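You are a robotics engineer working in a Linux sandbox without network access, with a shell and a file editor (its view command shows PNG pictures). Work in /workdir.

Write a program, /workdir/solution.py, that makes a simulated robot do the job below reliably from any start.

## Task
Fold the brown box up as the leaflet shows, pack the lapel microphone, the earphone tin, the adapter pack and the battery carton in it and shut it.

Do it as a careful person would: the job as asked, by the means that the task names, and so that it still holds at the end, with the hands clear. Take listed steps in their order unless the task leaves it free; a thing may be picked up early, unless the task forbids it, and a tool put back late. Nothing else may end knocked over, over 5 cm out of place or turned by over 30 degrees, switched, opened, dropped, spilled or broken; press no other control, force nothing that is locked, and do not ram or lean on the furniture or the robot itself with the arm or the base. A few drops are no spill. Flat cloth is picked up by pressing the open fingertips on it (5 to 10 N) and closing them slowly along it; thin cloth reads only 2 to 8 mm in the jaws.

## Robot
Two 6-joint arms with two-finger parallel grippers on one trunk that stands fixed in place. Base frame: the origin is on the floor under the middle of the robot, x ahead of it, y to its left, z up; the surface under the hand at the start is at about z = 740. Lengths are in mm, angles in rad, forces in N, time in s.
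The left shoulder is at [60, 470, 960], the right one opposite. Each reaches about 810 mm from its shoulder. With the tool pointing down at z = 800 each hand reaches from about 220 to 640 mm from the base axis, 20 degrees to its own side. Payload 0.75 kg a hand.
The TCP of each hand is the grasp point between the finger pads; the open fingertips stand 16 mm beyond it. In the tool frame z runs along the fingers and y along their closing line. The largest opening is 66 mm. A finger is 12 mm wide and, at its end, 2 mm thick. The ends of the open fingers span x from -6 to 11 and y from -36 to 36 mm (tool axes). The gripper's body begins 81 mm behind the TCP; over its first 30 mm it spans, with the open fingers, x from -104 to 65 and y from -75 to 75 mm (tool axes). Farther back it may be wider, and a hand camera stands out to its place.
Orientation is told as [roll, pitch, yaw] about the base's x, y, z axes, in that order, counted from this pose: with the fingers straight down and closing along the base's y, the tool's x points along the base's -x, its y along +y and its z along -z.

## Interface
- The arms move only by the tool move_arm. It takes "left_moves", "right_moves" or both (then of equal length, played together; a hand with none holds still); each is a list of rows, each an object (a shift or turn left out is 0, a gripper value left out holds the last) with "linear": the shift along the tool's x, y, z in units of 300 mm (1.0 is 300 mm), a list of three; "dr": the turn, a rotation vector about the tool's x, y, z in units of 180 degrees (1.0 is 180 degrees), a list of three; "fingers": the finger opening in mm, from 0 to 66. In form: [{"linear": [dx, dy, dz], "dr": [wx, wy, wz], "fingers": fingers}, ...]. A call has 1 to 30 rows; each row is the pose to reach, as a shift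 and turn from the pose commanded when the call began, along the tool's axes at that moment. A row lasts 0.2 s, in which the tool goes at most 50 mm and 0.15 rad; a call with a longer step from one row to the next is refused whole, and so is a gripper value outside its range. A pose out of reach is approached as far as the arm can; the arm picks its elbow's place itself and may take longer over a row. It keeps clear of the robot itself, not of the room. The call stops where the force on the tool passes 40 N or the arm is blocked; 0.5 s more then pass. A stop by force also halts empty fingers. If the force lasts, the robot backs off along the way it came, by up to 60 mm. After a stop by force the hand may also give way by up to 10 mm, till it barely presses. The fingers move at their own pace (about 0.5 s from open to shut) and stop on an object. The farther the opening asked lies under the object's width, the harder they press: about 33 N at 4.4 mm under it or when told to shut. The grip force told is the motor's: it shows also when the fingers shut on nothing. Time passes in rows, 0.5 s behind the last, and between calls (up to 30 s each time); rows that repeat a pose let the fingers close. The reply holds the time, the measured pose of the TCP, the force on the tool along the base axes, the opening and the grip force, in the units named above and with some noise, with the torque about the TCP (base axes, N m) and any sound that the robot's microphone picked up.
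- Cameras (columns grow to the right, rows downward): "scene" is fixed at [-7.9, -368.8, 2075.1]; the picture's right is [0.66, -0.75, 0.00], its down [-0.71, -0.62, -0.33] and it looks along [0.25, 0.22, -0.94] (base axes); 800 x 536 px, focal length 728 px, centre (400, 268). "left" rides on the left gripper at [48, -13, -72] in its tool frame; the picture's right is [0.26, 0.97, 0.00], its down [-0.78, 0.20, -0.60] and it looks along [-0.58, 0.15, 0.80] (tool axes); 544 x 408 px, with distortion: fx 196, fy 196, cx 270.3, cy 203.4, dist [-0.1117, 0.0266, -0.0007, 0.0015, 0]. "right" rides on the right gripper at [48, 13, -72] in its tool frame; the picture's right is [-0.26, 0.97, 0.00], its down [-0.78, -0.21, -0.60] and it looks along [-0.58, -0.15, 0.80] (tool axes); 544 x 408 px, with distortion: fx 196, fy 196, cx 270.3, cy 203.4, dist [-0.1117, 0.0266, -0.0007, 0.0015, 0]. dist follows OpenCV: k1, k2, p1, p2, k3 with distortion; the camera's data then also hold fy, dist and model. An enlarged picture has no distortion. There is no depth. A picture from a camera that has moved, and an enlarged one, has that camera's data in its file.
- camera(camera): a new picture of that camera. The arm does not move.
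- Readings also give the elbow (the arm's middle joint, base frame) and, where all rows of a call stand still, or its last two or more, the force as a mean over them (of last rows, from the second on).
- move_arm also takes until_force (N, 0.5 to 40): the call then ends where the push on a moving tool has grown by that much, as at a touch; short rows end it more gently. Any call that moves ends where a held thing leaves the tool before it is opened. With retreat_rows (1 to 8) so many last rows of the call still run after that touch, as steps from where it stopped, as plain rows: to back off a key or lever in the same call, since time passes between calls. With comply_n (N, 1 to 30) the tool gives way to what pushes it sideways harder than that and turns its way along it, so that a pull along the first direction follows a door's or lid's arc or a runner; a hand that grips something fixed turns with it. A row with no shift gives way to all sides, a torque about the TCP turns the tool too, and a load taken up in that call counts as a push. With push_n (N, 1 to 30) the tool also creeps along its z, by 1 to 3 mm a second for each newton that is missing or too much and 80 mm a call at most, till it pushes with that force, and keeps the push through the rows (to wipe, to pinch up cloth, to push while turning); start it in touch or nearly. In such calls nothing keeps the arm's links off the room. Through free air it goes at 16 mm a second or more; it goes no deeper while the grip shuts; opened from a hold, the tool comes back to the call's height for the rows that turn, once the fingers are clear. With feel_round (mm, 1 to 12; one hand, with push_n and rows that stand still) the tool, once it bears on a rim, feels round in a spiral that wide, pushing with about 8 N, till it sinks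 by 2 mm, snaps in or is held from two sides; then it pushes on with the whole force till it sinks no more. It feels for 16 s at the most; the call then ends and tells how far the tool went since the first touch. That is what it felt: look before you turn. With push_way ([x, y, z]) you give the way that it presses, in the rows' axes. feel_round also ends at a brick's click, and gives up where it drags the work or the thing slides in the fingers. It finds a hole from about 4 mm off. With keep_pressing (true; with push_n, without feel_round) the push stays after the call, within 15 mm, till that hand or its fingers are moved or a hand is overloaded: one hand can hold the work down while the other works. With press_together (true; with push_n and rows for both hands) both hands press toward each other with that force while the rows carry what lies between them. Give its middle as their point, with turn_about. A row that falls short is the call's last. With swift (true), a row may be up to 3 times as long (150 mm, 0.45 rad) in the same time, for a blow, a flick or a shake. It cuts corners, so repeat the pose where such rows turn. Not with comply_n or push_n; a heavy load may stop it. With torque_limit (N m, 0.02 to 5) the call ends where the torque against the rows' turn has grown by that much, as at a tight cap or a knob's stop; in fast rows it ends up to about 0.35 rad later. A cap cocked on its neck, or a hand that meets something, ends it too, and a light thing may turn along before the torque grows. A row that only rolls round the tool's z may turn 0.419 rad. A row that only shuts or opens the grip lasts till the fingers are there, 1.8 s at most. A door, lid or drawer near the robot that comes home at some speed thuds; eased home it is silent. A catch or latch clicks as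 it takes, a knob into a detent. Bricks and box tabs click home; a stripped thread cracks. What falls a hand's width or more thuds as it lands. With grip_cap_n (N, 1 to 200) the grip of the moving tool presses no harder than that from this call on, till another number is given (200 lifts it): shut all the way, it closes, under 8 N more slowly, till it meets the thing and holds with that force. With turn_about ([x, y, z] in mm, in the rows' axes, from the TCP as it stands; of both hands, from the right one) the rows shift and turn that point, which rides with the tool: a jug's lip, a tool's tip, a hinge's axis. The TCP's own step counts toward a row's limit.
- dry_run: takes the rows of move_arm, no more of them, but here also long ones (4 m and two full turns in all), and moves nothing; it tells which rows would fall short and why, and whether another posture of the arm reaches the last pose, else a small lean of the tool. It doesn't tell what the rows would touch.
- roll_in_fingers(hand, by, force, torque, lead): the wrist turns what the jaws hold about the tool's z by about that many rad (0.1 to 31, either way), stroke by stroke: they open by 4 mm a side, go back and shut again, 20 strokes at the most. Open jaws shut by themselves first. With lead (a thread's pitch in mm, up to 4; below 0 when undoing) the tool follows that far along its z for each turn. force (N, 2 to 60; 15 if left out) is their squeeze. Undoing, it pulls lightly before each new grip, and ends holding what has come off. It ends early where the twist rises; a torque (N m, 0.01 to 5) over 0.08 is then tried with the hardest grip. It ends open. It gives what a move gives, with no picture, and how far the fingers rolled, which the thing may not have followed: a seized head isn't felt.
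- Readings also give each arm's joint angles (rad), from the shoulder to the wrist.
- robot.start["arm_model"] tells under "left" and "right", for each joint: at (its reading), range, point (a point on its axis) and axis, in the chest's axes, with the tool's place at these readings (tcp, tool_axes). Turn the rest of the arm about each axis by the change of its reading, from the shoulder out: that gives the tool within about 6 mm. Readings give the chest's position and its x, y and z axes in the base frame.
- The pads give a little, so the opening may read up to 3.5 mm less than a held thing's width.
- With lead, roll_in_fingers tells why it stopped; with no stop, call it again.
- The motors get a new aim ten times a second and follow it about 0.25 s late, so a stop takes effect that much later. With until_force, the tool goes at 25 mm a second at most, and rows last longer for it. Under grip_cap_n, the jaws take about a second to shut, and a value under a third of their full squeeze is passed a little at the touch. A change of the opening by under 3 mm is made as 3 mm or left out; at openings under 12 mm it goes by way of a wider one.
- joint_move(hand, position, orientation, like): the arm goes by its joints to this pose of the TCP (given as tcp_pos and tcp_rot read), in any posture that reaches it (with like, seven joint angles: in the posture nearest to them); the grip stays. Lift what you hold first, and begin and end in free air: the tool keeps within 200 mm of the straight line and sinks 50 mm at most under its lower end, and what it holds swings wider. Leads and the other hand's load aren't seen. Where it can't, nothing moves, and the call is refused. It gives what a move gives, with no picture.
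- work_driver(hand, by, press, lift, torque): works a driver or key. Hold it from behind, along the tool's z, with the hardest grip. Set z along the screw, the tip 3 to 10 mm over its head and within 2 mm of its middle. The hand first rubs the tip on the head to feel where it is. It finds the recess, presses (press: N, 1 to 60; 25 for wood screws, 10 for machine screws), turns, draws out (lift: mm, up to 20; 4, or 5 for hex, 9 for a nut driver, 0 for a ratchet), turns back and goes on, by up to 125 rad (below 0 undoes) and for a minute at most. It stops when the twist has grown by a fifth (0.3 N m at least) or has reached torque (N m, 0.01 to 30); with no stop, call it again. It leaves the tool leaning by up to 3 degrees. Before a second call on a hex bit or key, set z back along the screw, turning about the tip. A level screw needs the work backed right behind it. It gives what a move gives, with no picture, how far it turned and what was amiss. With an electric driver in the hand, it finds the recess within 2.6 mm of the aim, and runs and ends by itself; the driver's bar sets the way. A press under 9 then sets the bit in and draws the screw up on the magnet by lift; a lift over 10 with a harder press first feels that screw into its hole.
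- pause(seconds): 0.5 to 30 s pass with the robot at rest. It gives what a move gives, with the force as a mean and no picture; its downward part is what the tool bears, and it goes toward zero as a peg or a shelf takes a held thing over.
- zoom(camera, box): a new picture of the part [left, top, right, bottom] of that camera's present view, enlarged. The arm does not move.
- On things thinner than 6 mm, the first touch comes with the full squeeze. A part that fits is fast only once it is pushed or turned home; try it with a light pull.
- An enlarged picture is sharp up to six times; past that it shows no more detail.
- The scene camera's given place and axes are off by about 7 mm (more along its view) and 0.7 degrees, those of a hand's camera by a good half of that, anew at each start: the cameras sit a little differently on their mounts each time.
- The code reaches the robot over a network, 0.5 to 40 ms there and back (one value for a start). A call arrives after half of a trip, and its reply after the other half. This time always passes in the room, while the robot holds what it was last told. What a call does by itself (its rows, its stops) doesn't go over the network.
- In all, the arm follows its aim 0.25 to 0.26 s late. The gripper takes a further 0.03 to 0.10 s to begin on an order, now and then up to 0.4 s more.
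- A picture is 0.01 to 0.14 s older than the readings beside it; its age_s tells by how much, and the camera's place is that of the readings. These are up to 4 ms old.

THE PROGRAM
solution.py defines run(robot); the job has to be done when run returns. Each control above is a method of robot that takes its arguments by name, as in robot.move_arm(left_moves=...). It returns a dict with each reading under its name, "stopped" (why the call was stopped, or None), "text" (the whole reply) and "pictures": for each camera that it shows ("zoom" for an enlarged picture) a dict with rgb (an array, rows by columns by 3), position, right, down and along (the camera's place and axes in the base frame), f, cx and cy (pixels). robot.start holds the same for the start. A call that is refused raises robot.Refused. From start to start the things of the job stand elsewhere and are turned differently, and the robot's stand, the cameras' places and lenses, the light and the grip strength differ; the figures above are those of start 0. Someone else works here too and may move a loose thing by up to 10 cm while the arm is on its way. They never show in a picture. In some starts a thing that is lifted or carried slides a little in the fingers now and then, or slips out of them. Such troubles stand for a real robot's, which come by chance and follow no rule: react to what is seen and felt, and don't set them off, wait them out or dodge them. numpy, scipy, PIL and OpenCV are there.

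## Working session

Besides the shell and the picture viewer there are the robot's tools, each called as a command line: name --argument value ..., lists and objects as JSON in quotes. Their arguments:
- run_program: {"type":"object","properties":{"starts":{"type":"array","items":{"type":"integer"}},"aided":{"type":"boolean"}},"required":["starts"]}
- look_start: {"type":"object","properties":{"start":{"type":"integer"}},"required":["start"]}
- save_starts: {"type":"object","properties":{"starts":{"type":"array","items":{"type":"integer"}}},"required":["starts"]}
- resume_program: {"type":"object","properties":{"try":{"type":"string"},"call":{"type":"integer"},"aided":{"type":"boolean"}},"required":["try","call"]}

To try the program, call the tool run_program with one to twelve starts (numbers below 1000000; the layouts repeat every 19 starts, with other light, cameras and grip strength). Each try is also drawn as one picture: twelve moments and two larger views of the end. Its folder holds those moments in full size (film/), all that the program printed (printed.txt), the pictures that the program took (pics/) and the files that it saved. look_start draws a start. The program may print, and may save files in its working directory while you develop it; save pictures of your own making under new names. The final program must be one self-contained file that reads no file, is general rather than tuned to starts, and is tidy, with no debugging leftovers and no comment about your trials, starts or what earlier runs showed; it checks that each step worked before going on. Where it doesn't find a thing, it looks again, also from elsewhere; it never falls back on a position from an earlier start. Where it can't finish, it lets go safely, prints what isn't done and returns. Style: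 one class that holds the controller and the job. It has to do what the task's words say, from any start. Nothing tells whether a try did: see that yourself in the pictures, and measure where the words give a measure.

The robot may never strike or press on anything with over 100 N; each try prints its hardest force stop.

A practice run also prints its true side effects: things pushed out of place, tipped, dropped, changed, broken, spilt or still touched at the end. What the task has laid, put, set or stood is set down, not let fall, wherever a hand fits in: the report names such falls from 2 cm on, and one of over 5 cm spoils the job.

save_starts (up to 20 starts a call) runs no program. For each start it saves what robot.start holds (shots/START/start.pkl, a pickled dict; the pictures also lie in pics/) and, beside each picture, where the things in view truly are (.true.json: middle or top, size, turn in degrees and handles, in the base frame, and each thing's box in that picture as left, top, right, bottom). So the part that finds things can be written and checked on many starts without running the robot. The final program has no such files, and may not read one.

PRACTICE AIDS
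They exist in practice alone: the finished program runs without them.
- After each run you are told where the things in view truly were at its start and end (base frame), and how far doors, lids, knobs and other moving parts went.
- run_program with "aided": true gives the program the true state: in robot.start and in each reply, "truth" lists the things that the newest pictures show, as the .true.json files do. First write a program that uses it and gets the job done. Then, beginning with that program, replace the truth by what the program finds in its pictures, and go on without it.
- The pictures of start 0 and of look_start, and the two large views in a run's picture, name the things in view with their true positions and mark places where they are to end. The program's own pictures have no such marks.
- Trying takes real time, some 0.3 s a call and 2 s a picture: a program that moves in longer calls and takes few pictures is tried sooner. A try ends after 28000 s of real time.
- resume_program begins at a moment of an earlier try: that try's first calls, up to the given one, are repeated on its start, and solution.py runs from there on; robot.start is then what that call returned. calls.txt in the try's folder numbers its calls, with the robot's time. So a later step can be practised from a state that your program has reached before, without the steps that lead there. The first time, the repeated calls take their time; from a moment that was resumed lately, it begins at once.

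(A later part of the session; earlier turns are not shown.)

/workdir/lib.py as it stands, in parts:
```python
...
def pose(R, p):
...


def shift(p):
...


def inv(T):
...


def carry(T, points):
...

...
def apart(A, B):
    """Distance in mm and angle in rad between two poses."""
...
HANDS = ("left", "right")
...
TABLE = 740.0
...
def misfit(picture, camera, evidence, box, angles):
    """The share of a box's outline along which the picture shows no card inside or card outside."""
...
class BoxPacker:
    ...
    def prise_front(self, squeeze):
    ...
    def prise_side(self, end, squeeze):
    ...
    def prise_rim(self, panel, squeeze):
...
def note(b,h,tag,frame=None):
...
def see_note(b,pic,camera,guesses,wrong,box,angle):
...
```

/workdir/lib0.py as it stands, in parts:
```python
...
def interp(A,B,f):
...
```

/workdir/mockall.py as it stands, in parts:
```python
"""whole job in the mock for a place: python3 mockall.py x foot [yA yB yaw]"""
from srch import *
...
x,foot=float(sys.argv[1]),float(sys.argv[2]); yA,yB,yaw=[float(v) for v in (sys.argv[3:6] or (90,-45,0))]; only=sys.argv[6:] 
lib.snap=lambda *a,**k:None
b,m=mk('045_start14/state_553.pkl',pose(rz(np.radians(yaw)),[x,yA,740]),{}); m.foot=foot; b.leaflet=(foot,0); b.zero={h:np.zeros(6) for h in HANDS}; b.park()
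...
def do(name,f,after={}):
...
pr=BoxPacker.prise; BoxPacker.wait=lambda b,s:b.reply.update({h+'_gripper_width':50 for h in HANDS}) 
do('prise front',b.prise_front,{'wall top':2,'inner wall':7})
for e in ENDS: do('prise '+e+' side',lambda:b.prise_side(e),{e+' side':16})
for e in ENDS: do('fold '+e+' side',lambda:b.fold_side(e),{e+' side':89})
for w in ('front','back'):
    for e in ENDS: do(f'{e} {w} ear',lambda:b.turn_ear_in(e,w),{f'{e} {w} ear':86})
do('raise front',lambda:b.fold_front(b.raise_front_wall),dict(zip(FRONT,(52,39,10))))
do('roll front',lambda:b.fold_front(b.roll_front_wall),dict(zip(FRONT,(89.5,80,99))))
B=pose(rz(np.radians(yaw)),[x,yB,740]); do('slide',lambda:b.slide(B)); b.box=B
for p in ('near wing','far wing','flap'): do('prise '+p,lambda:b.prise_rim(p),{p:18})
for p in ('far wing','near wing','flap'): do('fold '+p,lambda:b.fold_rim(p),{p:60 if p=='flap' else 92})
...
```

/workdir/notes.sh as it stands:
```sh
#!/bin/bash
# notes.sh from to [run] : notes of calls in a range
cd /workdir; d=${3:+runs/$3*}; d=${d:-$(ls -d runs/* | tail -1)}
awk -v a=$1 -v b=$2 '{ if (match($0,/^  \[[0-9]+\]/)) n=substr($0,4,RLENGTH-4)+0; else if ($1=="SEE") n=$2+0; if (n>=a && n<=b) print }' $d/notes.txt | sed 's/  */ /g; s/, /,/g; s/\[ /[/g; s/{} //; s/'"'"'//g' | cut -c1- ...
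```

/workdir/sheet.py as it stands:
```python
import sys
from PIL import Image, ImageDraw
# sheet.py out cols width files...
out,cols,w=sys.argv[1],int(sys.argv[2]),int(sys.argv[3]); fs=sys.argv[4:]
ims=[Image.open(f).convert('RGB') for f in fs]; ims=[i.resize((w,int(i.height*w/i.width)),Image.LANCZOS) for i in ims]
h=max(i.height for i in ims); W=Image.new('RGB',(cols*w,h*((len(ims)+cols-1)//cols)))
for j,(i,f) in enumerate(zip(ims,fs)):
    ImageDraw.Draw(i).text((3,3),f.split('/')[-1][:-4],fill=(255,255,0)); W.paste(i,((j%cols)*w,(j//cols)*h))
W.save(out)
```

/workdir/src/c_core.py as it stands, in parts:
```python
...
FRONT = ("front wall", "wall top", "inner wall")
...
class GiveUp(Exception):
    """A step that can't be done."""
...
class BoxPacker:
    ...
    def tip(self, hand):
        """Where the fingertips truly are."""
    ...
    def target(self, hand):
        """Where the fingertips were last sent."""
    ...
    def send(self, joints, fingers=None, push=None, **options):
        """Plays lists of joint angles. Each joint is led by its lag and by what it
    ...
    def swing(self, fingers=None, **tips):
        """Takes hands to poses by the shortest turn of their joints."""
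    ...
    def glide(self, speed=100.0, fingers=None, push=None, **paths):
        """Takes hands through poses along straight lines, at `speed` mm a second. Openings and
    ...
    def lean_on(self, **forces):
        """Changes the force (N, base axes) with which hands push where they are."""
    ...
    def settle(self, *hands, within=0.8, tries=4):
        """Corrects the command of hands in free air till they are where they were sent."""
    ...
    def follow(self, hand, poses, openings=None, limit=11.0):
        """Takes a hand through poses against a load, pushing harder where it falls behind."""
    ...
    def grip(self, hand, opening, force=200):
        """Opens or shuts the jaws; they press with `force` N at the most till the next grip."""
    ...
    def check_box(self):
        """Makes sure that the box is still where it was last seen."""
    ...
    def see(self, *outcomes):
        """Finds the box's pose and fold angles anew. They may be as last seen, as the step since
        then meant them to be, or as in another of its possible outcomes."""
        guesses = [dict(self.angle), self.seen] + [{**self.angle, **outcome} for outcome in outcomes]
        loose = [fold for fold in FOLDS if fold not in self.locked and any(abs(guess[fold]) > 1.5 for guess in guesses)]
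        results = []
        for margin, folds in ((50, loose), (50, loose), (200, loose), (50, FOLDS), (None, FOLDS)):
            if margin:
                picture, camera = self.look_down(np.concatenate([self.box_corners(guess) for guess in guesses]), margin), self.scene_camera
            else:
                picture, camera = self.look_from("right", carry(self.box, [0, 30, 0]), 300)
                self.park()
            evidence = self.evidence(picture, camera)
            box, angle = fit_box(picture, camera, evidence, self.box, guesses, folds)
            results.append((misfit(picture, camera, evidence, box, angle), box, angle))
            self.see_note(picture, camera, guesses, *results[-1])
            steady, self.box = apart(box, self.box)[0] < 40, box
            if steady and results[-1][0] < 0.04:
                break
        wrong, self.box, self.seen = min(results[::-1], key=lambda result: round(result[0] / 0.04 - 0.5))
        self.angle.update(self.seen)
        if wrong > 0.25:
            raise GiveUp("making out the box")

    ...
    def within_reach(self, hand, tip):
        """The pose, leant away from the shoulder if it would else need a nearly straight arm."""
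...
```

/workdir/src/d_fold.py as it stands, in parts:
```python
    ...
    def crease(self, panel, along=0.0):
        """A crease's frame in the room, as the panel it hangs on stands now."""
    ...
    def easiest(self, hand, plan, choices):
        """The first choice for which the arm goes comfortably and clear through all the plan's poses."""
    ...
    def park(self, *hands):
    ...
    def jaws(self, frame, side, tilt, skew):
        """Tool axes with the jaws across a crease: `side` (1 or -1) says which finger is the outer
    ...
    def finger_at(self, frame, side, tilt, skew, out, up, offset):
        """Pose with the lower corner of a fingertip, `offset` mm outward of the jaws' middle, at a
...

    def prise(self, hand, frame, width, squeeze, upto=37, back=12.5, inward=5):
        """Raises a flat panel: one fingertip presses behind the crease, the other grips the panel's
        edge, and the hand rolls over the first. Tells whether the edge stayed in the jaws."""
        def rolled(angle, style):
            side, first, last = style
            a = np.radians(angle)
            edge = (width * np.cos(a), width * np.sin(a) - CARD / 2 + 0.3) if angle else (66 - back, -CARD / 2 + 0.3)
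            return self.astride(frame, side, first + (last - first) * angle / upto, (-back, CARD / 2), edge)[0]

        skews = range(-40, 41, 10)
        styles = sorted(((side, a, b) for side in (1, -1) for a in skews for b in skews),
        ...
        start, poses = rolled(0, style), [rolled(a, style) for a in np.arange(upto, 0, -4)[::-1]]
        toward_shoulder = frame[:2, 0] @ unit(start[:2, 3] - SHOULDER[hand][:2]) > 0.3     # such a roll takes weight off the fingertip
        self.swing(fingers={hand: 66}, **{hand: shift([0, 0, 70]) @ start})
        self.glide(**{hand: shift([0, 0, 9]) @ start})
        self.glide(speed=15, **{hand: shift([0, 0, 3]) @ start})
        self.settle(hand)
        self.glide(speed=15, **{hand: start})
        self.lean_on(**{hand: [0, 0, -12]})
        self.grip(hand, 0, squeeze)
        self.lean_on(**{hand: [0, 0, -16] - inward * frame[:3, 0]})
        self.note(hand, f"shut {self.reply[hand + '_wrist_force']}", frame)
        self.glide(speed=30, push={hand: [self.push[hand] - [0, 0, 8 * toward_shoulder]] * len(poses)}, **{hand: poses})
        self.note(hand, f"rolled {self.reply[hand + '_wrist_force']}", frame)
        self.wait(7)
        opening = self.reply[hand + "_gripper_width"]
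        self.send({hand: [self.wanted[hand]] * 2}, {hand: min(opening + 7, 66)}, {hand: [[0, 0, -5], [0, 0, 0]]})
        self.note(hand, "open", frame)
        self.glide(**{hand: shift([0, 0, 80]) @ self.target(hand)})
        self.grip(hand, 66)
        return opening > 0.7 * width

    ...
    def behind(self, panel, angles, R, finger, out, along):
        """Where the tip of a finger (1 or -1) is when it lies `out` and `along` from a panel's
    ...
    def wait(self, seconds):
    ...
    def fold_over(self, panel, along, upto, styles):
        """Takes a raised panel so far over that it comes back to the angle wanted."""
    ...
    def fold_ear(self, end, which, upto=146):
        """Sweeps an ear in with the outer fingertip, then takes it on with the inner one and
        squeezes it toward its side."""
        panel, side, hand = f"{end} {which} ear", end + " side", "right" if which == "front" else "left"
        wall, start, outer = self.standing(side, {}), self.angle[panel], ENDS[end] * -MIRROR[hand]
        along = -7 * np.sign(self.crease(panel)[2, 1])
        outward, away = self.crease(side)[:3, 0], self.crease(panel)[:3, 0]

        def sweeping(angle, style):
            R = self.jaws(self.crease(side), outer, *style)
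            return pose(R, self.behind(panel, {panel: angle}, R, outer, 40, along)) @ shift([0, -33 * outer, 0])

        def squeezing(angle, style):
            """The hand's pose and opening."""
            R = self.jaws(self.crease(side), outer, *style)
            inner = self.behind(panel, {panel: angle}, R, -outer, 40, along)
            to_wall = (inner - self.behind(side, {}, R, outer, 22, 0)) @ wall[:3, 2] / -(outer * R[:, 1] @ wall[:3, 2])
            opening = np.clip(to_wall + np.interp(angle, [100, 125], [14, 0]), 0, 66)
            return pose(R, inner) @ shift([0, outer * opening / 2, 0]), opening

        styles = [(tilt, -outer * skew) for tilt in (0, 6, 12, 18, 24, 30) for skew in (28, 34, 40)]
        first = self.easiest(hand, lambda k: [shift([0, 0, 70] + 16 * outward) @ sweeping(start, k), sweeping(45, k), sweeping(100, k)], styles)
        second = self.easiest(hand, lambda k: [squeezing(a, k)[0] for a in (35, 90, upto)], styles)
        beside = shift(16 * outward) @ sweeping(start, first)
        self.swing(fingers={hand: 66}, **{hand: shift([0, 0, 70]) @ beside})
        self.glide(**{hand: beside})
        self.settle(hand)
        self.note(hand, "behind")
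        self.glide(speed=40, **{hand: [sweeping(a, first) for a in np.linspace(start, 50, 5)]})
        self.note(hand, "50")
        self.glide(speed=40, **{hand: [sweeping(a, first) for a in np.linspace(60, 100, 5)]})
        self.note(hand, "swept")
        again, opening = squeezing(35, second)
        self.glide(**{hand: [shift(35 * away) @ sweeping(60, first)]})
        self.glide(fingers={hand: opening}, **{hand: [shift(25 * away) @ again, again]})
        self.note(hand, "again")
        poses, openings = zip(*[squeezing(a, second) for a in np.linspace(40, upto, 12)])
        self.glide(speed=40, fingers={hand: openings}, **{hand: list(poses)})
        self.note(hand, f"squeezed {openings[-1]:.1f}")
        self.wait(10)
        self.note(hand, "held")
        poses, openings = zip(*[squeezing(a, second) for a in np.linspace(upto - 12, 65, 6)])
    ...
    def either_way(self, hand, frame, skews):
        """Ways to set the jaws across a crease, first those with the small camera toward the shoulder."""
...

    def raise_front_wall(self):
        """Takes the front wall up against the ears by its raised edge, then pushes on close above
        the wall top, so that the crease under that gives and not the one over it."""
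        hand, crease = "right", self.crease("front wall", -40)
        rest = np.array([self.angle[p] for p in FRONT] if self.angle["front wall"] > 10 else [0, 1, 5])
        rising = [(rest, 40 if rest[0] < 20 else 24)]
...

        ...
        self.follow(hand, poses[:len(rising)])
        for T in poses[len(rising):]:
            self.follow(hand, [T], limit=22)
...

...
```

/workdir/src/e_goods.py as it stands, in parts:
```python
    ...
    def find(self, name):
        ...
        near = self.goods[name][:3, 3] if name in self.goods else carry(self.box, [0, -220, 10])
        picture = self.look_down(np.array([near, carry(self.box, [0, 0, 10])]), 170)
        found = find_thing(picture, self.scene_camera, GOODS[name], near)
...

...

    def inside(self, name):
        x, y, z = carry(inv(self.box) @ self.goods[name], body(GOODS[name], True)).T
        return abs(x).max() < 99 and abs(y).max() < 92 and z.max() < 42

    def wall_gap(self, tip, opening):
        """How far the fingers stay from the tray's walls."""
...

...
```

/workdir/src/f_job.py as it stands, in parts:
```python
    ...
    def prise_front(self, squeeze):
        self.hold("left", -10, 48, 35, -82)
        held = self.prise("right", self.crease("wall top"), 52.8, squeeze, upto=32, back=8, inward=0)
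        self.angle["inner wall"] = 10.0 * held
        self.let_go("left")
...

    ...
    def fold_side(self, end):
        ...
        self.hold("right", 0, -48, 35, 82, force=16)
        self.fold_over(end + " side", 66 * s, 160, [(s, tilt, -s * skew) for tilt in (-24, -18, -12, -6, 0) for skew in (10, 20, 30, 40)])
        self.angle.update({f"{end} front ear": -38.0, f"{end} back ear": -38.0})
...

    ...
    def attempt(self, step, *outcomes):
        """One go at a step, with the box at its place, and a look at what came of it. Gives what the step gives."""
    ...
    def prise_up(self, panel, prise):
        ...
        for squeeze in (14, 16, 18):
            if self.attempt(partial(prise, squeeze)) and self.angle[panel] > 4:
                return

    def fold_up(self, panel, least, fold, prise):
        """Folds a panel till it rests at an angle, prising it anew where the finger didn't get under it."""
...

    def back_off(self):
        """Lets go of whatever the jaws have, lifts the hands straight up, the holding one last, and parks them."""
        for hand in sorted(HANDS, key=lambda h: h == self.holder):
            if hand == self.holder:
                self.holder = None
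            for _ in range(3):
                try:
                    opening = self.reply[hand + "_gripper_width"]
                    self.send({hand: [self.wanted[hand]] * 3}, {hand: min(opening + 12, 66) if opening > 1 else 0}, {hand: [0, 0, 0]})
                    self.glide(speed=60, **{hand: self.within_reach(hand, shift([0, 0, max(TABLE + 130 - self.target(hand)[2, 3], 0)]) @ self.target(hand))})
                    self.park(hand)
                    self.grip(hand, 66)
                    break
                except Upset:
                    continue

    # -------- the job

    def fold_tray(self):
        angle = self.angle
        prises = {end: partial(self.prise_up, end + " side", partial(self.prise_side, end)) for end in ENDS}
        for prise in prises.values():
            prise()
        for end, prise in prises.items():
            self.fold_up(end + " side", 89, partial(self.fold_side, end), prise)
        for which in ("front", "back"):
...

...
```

```bash
cd /workdir; ./notes.sh 720 760 056_start101 | grep -v "^SEE" ; ./notes.sh 705 760 056_start107 | grep -v "^SEE"; ls runs/056_start107/s_7[0-4]* runs/056_start101/s_7[3-4]*; python3 sheet.py tmp/a.png 3 520 runs/056_start9/s_730_find.png runs/056_start9/s_846_find.png runs/056_start9/s_848_find.png runs/056_start101/s_741_find.png runs/056_start107/s_707_find.png runs/056_start107/s_737_find.png
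```

```text
 [728] r at battery carton [-136,-194,9] [-87,-199,9] e [0 0 0] w50 g0 box [0 -1] -0.2
 slip 730
 upset: stopped in row 10 (right hand): the held thing left the tool; the commanded pose is now the measured one
 find 741 battery carton scene 0.21 [-40. -144.] -1 (TRUE,[-42.0,-144.0,21.0],27)
STEP fetch_battery_carton 741
 easiest right (0,0,1) 4.6
 find 743 battery carton hand 0.26 [-41. -145.] 174 (TRUE,[-42.0,-144.0,21.0],27)
 easiest right (0,0,1) 4.6
 [750] r at battery carton [-65,-141,10] [-15,-146,10] e [0 1 0] w50 g0 box [0 0] -0.4
 [757] r down [-50,47,13] [-19,48,14] e [2 1 6] w31 g25 box [0 0] -0.4
 find 706 battery carton scene 0.32 [-37. 44.] 180
 find 707 lapel microphone scene None (TRUE,[198.0,-216.0,14.0],0)
 find 709 lapel microphone hand 0.14 [199. -216.] 180
 find 711 lapel microphone hand 0.29 [197. -216.] 179
 find 713 lapel microphone hand 0.08 [197. -217.] 179
 study lapel microphone 0.32 0.21 [[-1.0,-0.02,0.0,197.14],[0.02,-1.0,0.0,-216.39],[0.0,0.0,1.0,14.0]]
STEP fetch_lapel_microphone 715
 easiest right (20,4,1) 1.0
 find 717 lapel microphone hand 0.29 [197. -215.] 178
 easiest right (20,4,1) 1.0
 [724] r at lapel microphone [165,-211,8] [231,-213,12] e [1 0 -1] w66 g0 box [0 -2] 0.0
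 slip 726
 upset: stopped in row 6 (right hand): the held thing left the tool; the commanded pose is now the measured one
 find 737 lapel microphone scene 0.05 [191. -214.] 178
STEP fetch_lapel_microphone 737
 easiest right (12,4,-1) 0.4
 find 739 lapel microphone hand 0.05 [190. -214.] 178
 easiest right (12,4,1) 0.1
 [746] r at lapel microphone [157,-210,7] [223,-214,12] e [-1 -1 -2] w66 g0 box [0 -2] 0.0
 [753] r down [12,-22,9] [58,-22,13] e [1 1 2] w46 g20 box [0 -2] 0.1
 find 758 lapel microphone scene 0.03 [35. -22.] 180
 find 759 adapter pack scene 0.05 [43. -202.] 172
STEP fetch_adapter_pack 759
 easiest right (0,0,1) 14.8
 find 761 adapter pack hand 0.08 [43. -202.] 172
 easiest right (0,0,1) 14.8
runs/056_start101/s_740_fetch_battery_carton.png
runs/056_start101/s_741_find.png
runs/056_start101/s_743_find.png
runs/056_start107/s_705_fetch_battery_carton.png
runs/056_start107/s_706_find.png
runs/056_start107/s_707_find.png
runs/056_start107/s_709_find.png
runs/056_start107/s_711_find.png
runs/056_start107/s_713_find.png
runs/056_start107/s_717_find.png
runs/056_start107/s_736_fetch_lapel_microphone.png
runs/056_start107/s_737_find.png
runs/056_start107/s_739_find.png
```

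View /workdir/tmp/a.png

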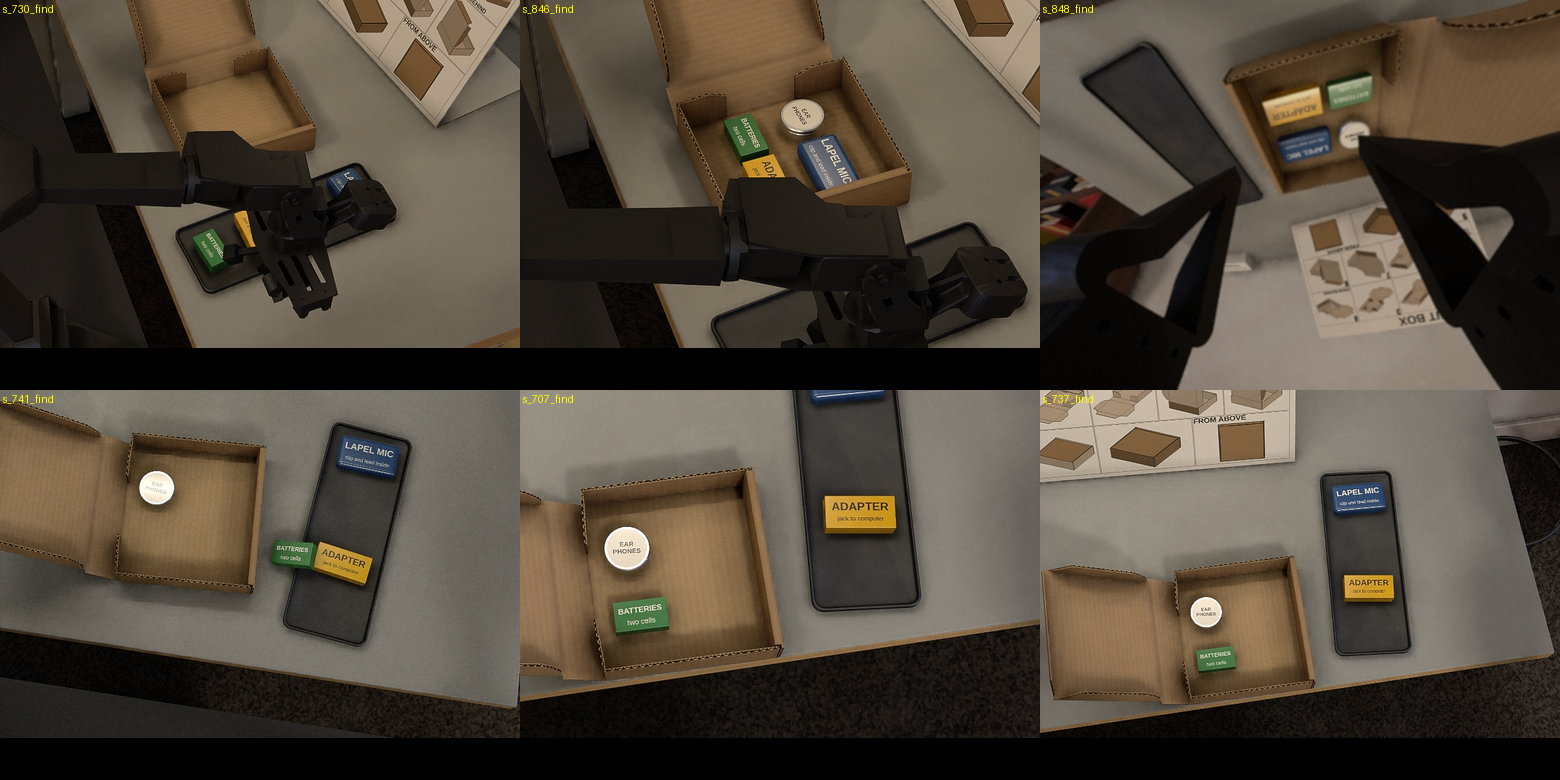

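```bash
cd /workdir; cp -r src tmp/src_056; cat > ed.py <<'Q'
def sub(f,a,b):
    f='/workdir/src/'+f; s=open(f).read(); assert s.count(a)==1,(f,a,s.count(a)); open(f,'w').write(s.replace(a,b))
def between(f,a,b,new):
    f='/workdir/src/'+f; s=open(f).read(); assert s.count(a)==1,(f,a,s.count(a)); i=s.index(a); j=s.index(b,i+1) if b else len(s); open(f,'w').write(s[:i]+new+s[j:])
Q
python3 - <<'Q'
from ed import *
f='d_fold.py'
sub(f,"squeeze, upto=37, back=12.5, inward=5):","squeeze, upto=37, back=12.5, inward=5, clinch=0):")
sub(f,'''        edge, and the hand rolls over the first. Tells whether the edge stayed in the jaws."""''',
'''        edge, and the hand rolls over the first; `clinch` is a harder squeeze for the end. Tells
        whether the edge stayed in the jaws."""''')
sub(f,"self.grip(hand, 0, squeeze)","self.grip(hand, width - 14, squeeze)")
sub(f,'''        self.wait(7)
''','''        if clinch:
            self.grip(hand, width - 14, clinch)
            self.note(hand, "clinched", frame)
        self.wait(7)
''')
sub(f,"return opening > 0.7 * width","return opening > width - 12")
sub(f,'''        along = -7 * np.sign(self.crease(panel)[2, 1])
''','''        up = np.sign(self.crease(panel)[2, 1])
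''')
sub(f,'''            R = self.jaws(self.crease(side), outer, *style)
            return pose(R, self.behind(panel, {panel: angle}, R, outer, 40, along)) @ shift([0, -33 * outer, 0])
''','''            """Low at first and rising, or the side would lean in and the ear dig into the card under it."""
            R = self.jaws(self.crease(side), outer, *style)
            height = max(-15, 44 * np.sin(np.radians(style[0])) - 16) + np.interp(angle, [0, 50], [0, 9])
            return pose(R, self.behind(panel, {panel: angle}, R, outer, 42, up * height)) @ shift([0, -22 * outer, 0])
''')
sub(f,"inner = self.behind(panel, {panel: angle}, R, -outer, 40, along)","inner = self.behind(panel, {panel: angle}, R, -outer, 40, -7 * up)")
sub(f,'''        self.swing(fingers={hand: 66}, **{hand: shift([0, 0, 70]) @ beside})
        self.glide(**{hand: beside})
        self.settle(hand)
        self.note(hand, "behind")
        self.glide(speed=40, **{hand: [sweeping(a, first) for a in np.linspace(start, 50, 5)]})
        self.note(hand, "50")
''','''        self.swing(fingers={hand: 44}, **{hand: shift([0, 0, 70]) @ beside})
        self.glide(**{hand: beside})
        self.settle(hand)
        self.note(hand, "behind")
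        self.glide(speed=40, **{hand: [sweeping(a, first) for a in np.linspace(start, 50, 7)]})
        self.note(hand, "50")
''')
sub(f,'''        self.note(hand, "swept")
''','''        self.note(hand, "swept")
        self.check_box()
''')
between(f,'''        hand, crease = "right", self.crease("front wall", -40)''','''        for T in poses[len(rising):]:''','''        hand, crease, flat = "right", self.crease("front wall", -40), self.angle["front wall"] < 12
        rest = np.array([0, 1, 5] if flat else [self.angle[p] for p in FRONT])
        rising = [] if flat else [(rest, 24)]
        rising += [([a, rest[1] + b, rest[2] + b], out) for a, b, out in
                   [(10, 4, 35), (22, 6, 31), (42, 6, 24), (66, 6, 20), (90, 6, 18)] if a > rest[0] + 1]
        bending = [((90, top, 22), out) for top, out in [(20, 18), (40, 17), (60, 15), (80, 12)]]

        def pushing(stage, out, style):
            side, tilt, skew = style
            R = self.jaws(crease, side, tilt, skew)
            return pose(R, self.behind("inner wall", dict(zip(FRONT, stage)), R, side, out, -40)) @ shift([0, -33 * side, 0])

        styles = [(side, tilt, skew) for tilt in (-40, -34) for side, skew in self.either_way(hand, crease, (0, 10, -10, 20))]
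        style = self.easiest(hand, lambda k: [pushing(*stage, k) for stage in rising + bending], styles)
        poses = [pushing(*stage, style) for stage in rising + bending]
        beside = self.finger_at(crease, *style, 113, 4, 33) if flat else shift(24 * crease[:3, 0]) @ poses[0]
        self.swing(fingers={hand: 66}, **{hand: shift([0, 0, 60]) @ beside})
        self.glide(**{hand: shift([0, 0, 5]) @ beside})
        self.glide(speed=15, **{hand: beside})
        self.frame = crease
        if flat:
            beside = shift([0, 0, self.feel_table(hand) + 2]) @ beside
            self.glide(speed=15, push={hand: [0, 0, 0]}, **{hand: [shift([0, 0, 4]) @ beside, beside]})
            self.settle(hand, tries=3)
            self.note(hand, "beside", crease)
            self.follow(hand, [shift([0, 0, z] - inward * crease[:3, 0]) @ beside for inward, z in ((7, 0), (14, 0), (16, 5), (23, 10))])
        self.follow(hand, poses[:len(rising)])
''')
sub(f,'''    def raise_front_wall(self):''','''    def feel_table(self, hand):
        """Lets the fingertips sink on the table just under them. Gives how much higher than their aim they stay."""
        self.lean_on(**{hand: [0, 0, -10]})
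        self.note(hand, "table", self.frame)
        return self.tip(hand)[2, 3] - self.target(hand)[2, 3]

    def raise_front_wall(self):''')
f='f_job.py'
sub(f,"52.8, squeeze, upto=32, back=8, inward=0)","52.8, squeeze + 2, upto=32, back=7, inward=0, clinch=24)")
sub(f,'''self.angle["inner wall"] = 10.0 * held''','''self.angle["inner wall"] = 14.0 * held''')
sub(f,'self.fold_over(end + " side", 66 * s, 160,','self.fold_over(end + " side", 66 * s, 157 + s,')
sub(f,'self.fold_up(end + " side", 89,','self.fold_up(end + " side", 87,')
sub(f,'''            if self.attempt(partial(prise, squeeze)) and self.angle[panel] > 4:''','''            if self.angle[panel] > 20 or self.attempt(partial(prise, squeeze)):''')
between(f,"    def back_off(self):","    # -------- the job",'''    def back_off(self):
        """Lets go of whatever the jaws have, lifts the hands, the holding one last, and parks them.
        A finger that is caught is drawn back along itself."""
        caught = []
        for hand in sorted(HANDS, key=lambda h: h == self.holder):
            if hand == self.holder:
                self.holder = None
            opening = self.reply[hand + "_gripper_width"]
            for opening, back in ((min(opening + 12, 66) * (opening > 1), 0), (opening, 50), (66, 50), (0, 50)):
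                try:
                    self.send({hand: [self.wanted[hand]] * 3}, {hand: opening}, {hand: [0, 0, 0]})
                    out = self.target(hand) @ shift([0, 0, -back])
                    self.glide(speed=60, **{hand: [out, self.within_reach(hand, shift([0, 0, max(TABLE + 130 - out[2, 3], 0)]) @ out)]})
                    self.park(hand)
                    self.grip(hand, 66)
                    break
                except (Upset, GiveUp):
                    continue
            else:
                caught.append(hand)
        if caught:
            raise GiveUp(f"the {caught[0]} hand is caught")

''')
f='c_core.py'
sub(f,'''            results.append((misfit(picture, camera, evidence, box, angle), box, angle))
            self.see_note(picture, camera, guesses, *results[-1])
            steady, self.box = apart(box, self.box)[0] < 40, box
            if steady and results[-1][0] < 0.04:
                break
''','''            moved = apart(box, self.box)[0]
            results.append((misfit(picture, camera, evidence, box, angle) + (moved > 200), box, angle))
            self.see_note(picture, camera, guesses, *results[-1])
            self.box = box if moved <= 200 else self.box
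            if moved < 40 and results[-1][0] < 0.04:
                break
''')
f='e_goods.py'
sub(f,"carry(self.box, [0, 0, 10])]), 170)","carry(self.box, [0, 0, 10])]), 230)")
between(f,"    def inside(self, name):","    def wall_gap",'''    def inside(self, name):
        return (abs(carry(inv(self.box), self.goods[name][:3, 3])) < [82, 76, 29]).all()

''')
Q
./mk.sh e15.py; sed -n 1,40p mock.py | cut -c1-200; cat srch.py | head -20 | cut -c1-250
```

```text
"""offline kinematic stand-in: checks reach, wrist margin and clearances of a script"""
from lib import *
import lib
from scipy.spatial import ConvexHull
import itertools
def boxv(x,y,z): return np.array(list(itertools.product(x,y,z)),float)
def hand_parts(w,hand):
    P={}
    for s in (1,-1):
        v=np.vstack([boxv((-3,8.4),(0,2),(16,)),boxv((-19,24),(5.5,25.5),(-37,)),boxv((-24,29),(7,28),(-53,)),boxv((-17,22),(7,28),(-75,))])
        P['f%+d'%s]=(v+[0,w/2,0])*[1,s,1]
    P['rail']=boxv((-22,22),(-76,76),(-99,-74)); P['body']=boxv((-28,28),(-30,30),(-200,-99))
    P['d405']=np.vstack([boxv((-104,),(-25,25),(-128,-103)),boxv((-62,),(-25,25),(-146,-118)),boxv((-25,),(-12,12),(-125,-88))])
    c=13*MIRROR[hand]; P['cam']=np.vstack([boxv((38,65),(c-12,c+12),(-93,-68)),boxv((20,),(c-4,c+4),(-95,-88))])
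    return P
def dense(v,step=7):
    H=ConvexHull(v); out=[v]
    for s in H.simplices:
        a,b,c=v[s]; n=int(max(np.linalg.norm(b-a),np.linalg.norm(c-a),np.linalg.norm(c-b))/step)+1
        out.append([a+(b-a)*i/n+(c-a)*j/n for i in range(n+1) for j in range(n+1-i)])
    p=np.vstack(out); return p[np.unique((p/(step*0.6)).round(),axis=0,return_index=True)[1]]
_c={}
def cached(w,hand):
    k=(round(w),hand)
    if k not in _c: _c[k]={n:(v,np.unique(ConvexHull(v).equations.round(5),axis=0),np.vstack([v,dense(v)])) for n,v in hand_parts(k[0],hand).items()}
    return _c[k]
def hand_gap(Tl,wl,Tr,wr):
    best=(1e9,); D=inv(Tl)@Tr
    for n,(v,E,_) in cached(wl,'left').items():
        for m,(_,_,p) in cached(wr,'right').items():
            best=min(best,((carry(D,p)@E[:,:3].T+E[:,3]).max(1).min(),n,m))
    return best
def panel_solids(A):
    F=folded({p:A.get(p,0) for p in PANELS}); return {n:carry(F[n],[(x,y,z) for x,y in PANELS[n][3] for z in (0,2.8)]) for n in PANELS}
_d={}
def flat_dense(n):
    if n not in _d: _d[n]=dense(np.array([(x,y,z) for x,y in PANELS[n][3] for z in (0,2.8)],float),5)
    return _d[n]
def panel_gaps(A,T,w,hand,lim=6,skip=()):
    """T: TCP pose in the box frame"""
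"""search holder places for an op: srch(state, op, hand, candidates)"""
from mock import *
import io, contextlib
def mk(state,box=None,angle=None):
    n,d=pickle.load(open('/workdir/runs/'+state,'rb')); b=BoxPacker.__new__(BoxPacker); b.holder=None; d.pop('KNOWN',0); b.__dict__.update(d)
    if box is not None: b.box=box
    if angle is not None: b.angle={p:float(angle.get(p,0)) for p in PANELS if p!='floor'}
    for h in HANDS: b.command[h]=forward(h,b.wanted[h])
    lib.lag=lambda *a:0; lib.JOINT_STIFFNESS[:]=1e12; BoxPacker.firmer=lambda *a,**k:np.zeros(3); m=Mock(b); b.robot=Counting(m,n); lib.MOCKS=(Mock,); return b,m
def trace(b,m,op,worker,every=2):
    k=len(m.trace)
    with contextlib.redirect_stdout(io.StringIO()) as f: op(b)
    out=[]
    for _,cmd,w,A,B in m.trace[k::every]:
        T=forward(worker,inverse(worker,cmd[worker])+b.zero[worker])
        if T[2,3]<TABLE+140 and not (out and apart(out[-1][0],T)[0]<6): out.append((T,w[worker]))
    return out,f.getvalue()
def score(b,holder,place,tr,angles):
    T=b.on_card(*place); e=min(ease(holder,T),ease(holder,shift([0,0,110])@T)); T=T@inv(TIP)
    if e<-3: return -99,e,0
```

```bash
cd /workdir; python3 - <<'Q'
s=open('mockall.py').read()
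s=s.replace("lib.snap=lambda *a,**k:None","BoxPacker.check_box=lambda b:None; BoxPacker.feel_table=lambda b,h:-3.0")
s=s.replace("do('prise front',b.prise_front,{'wall top':2,'inner wall':7})\n","")
s=s.replace("do('raise front'","do('prise front',lambda:b.prise_front(14),{'wall top':2,'inner wall':7})\ndo('raise front'")
s=s.replace("b.prise_side(e)","b.prise_side(e,14)").replace("b.prise_rim(p)","b.prise_rim(p,14)")
s=s.replace("{e+' side':89}","{e+' side':92,e+' front ear':-40,e+' back ear':-40}")
open('mockall.py','w').write(s)
Q
timeout 550 python3 mockall.py 434 640 92 -55 3 ear front 2>&1 | cut -c1-260 | tail -30
```

```text
prise near side  {}
fold near side  {}
near front ear  {}
far front ear  {'right lim': (4.4, 66)}
near back ear  {}
far back ear  {}
prise front  {}
raise front  {}
roll front  {'r inner wall/rail': (-3.1, 174)}
prise near wing  {}
fold near wing  {'right lim': (7.0, 205)}
```

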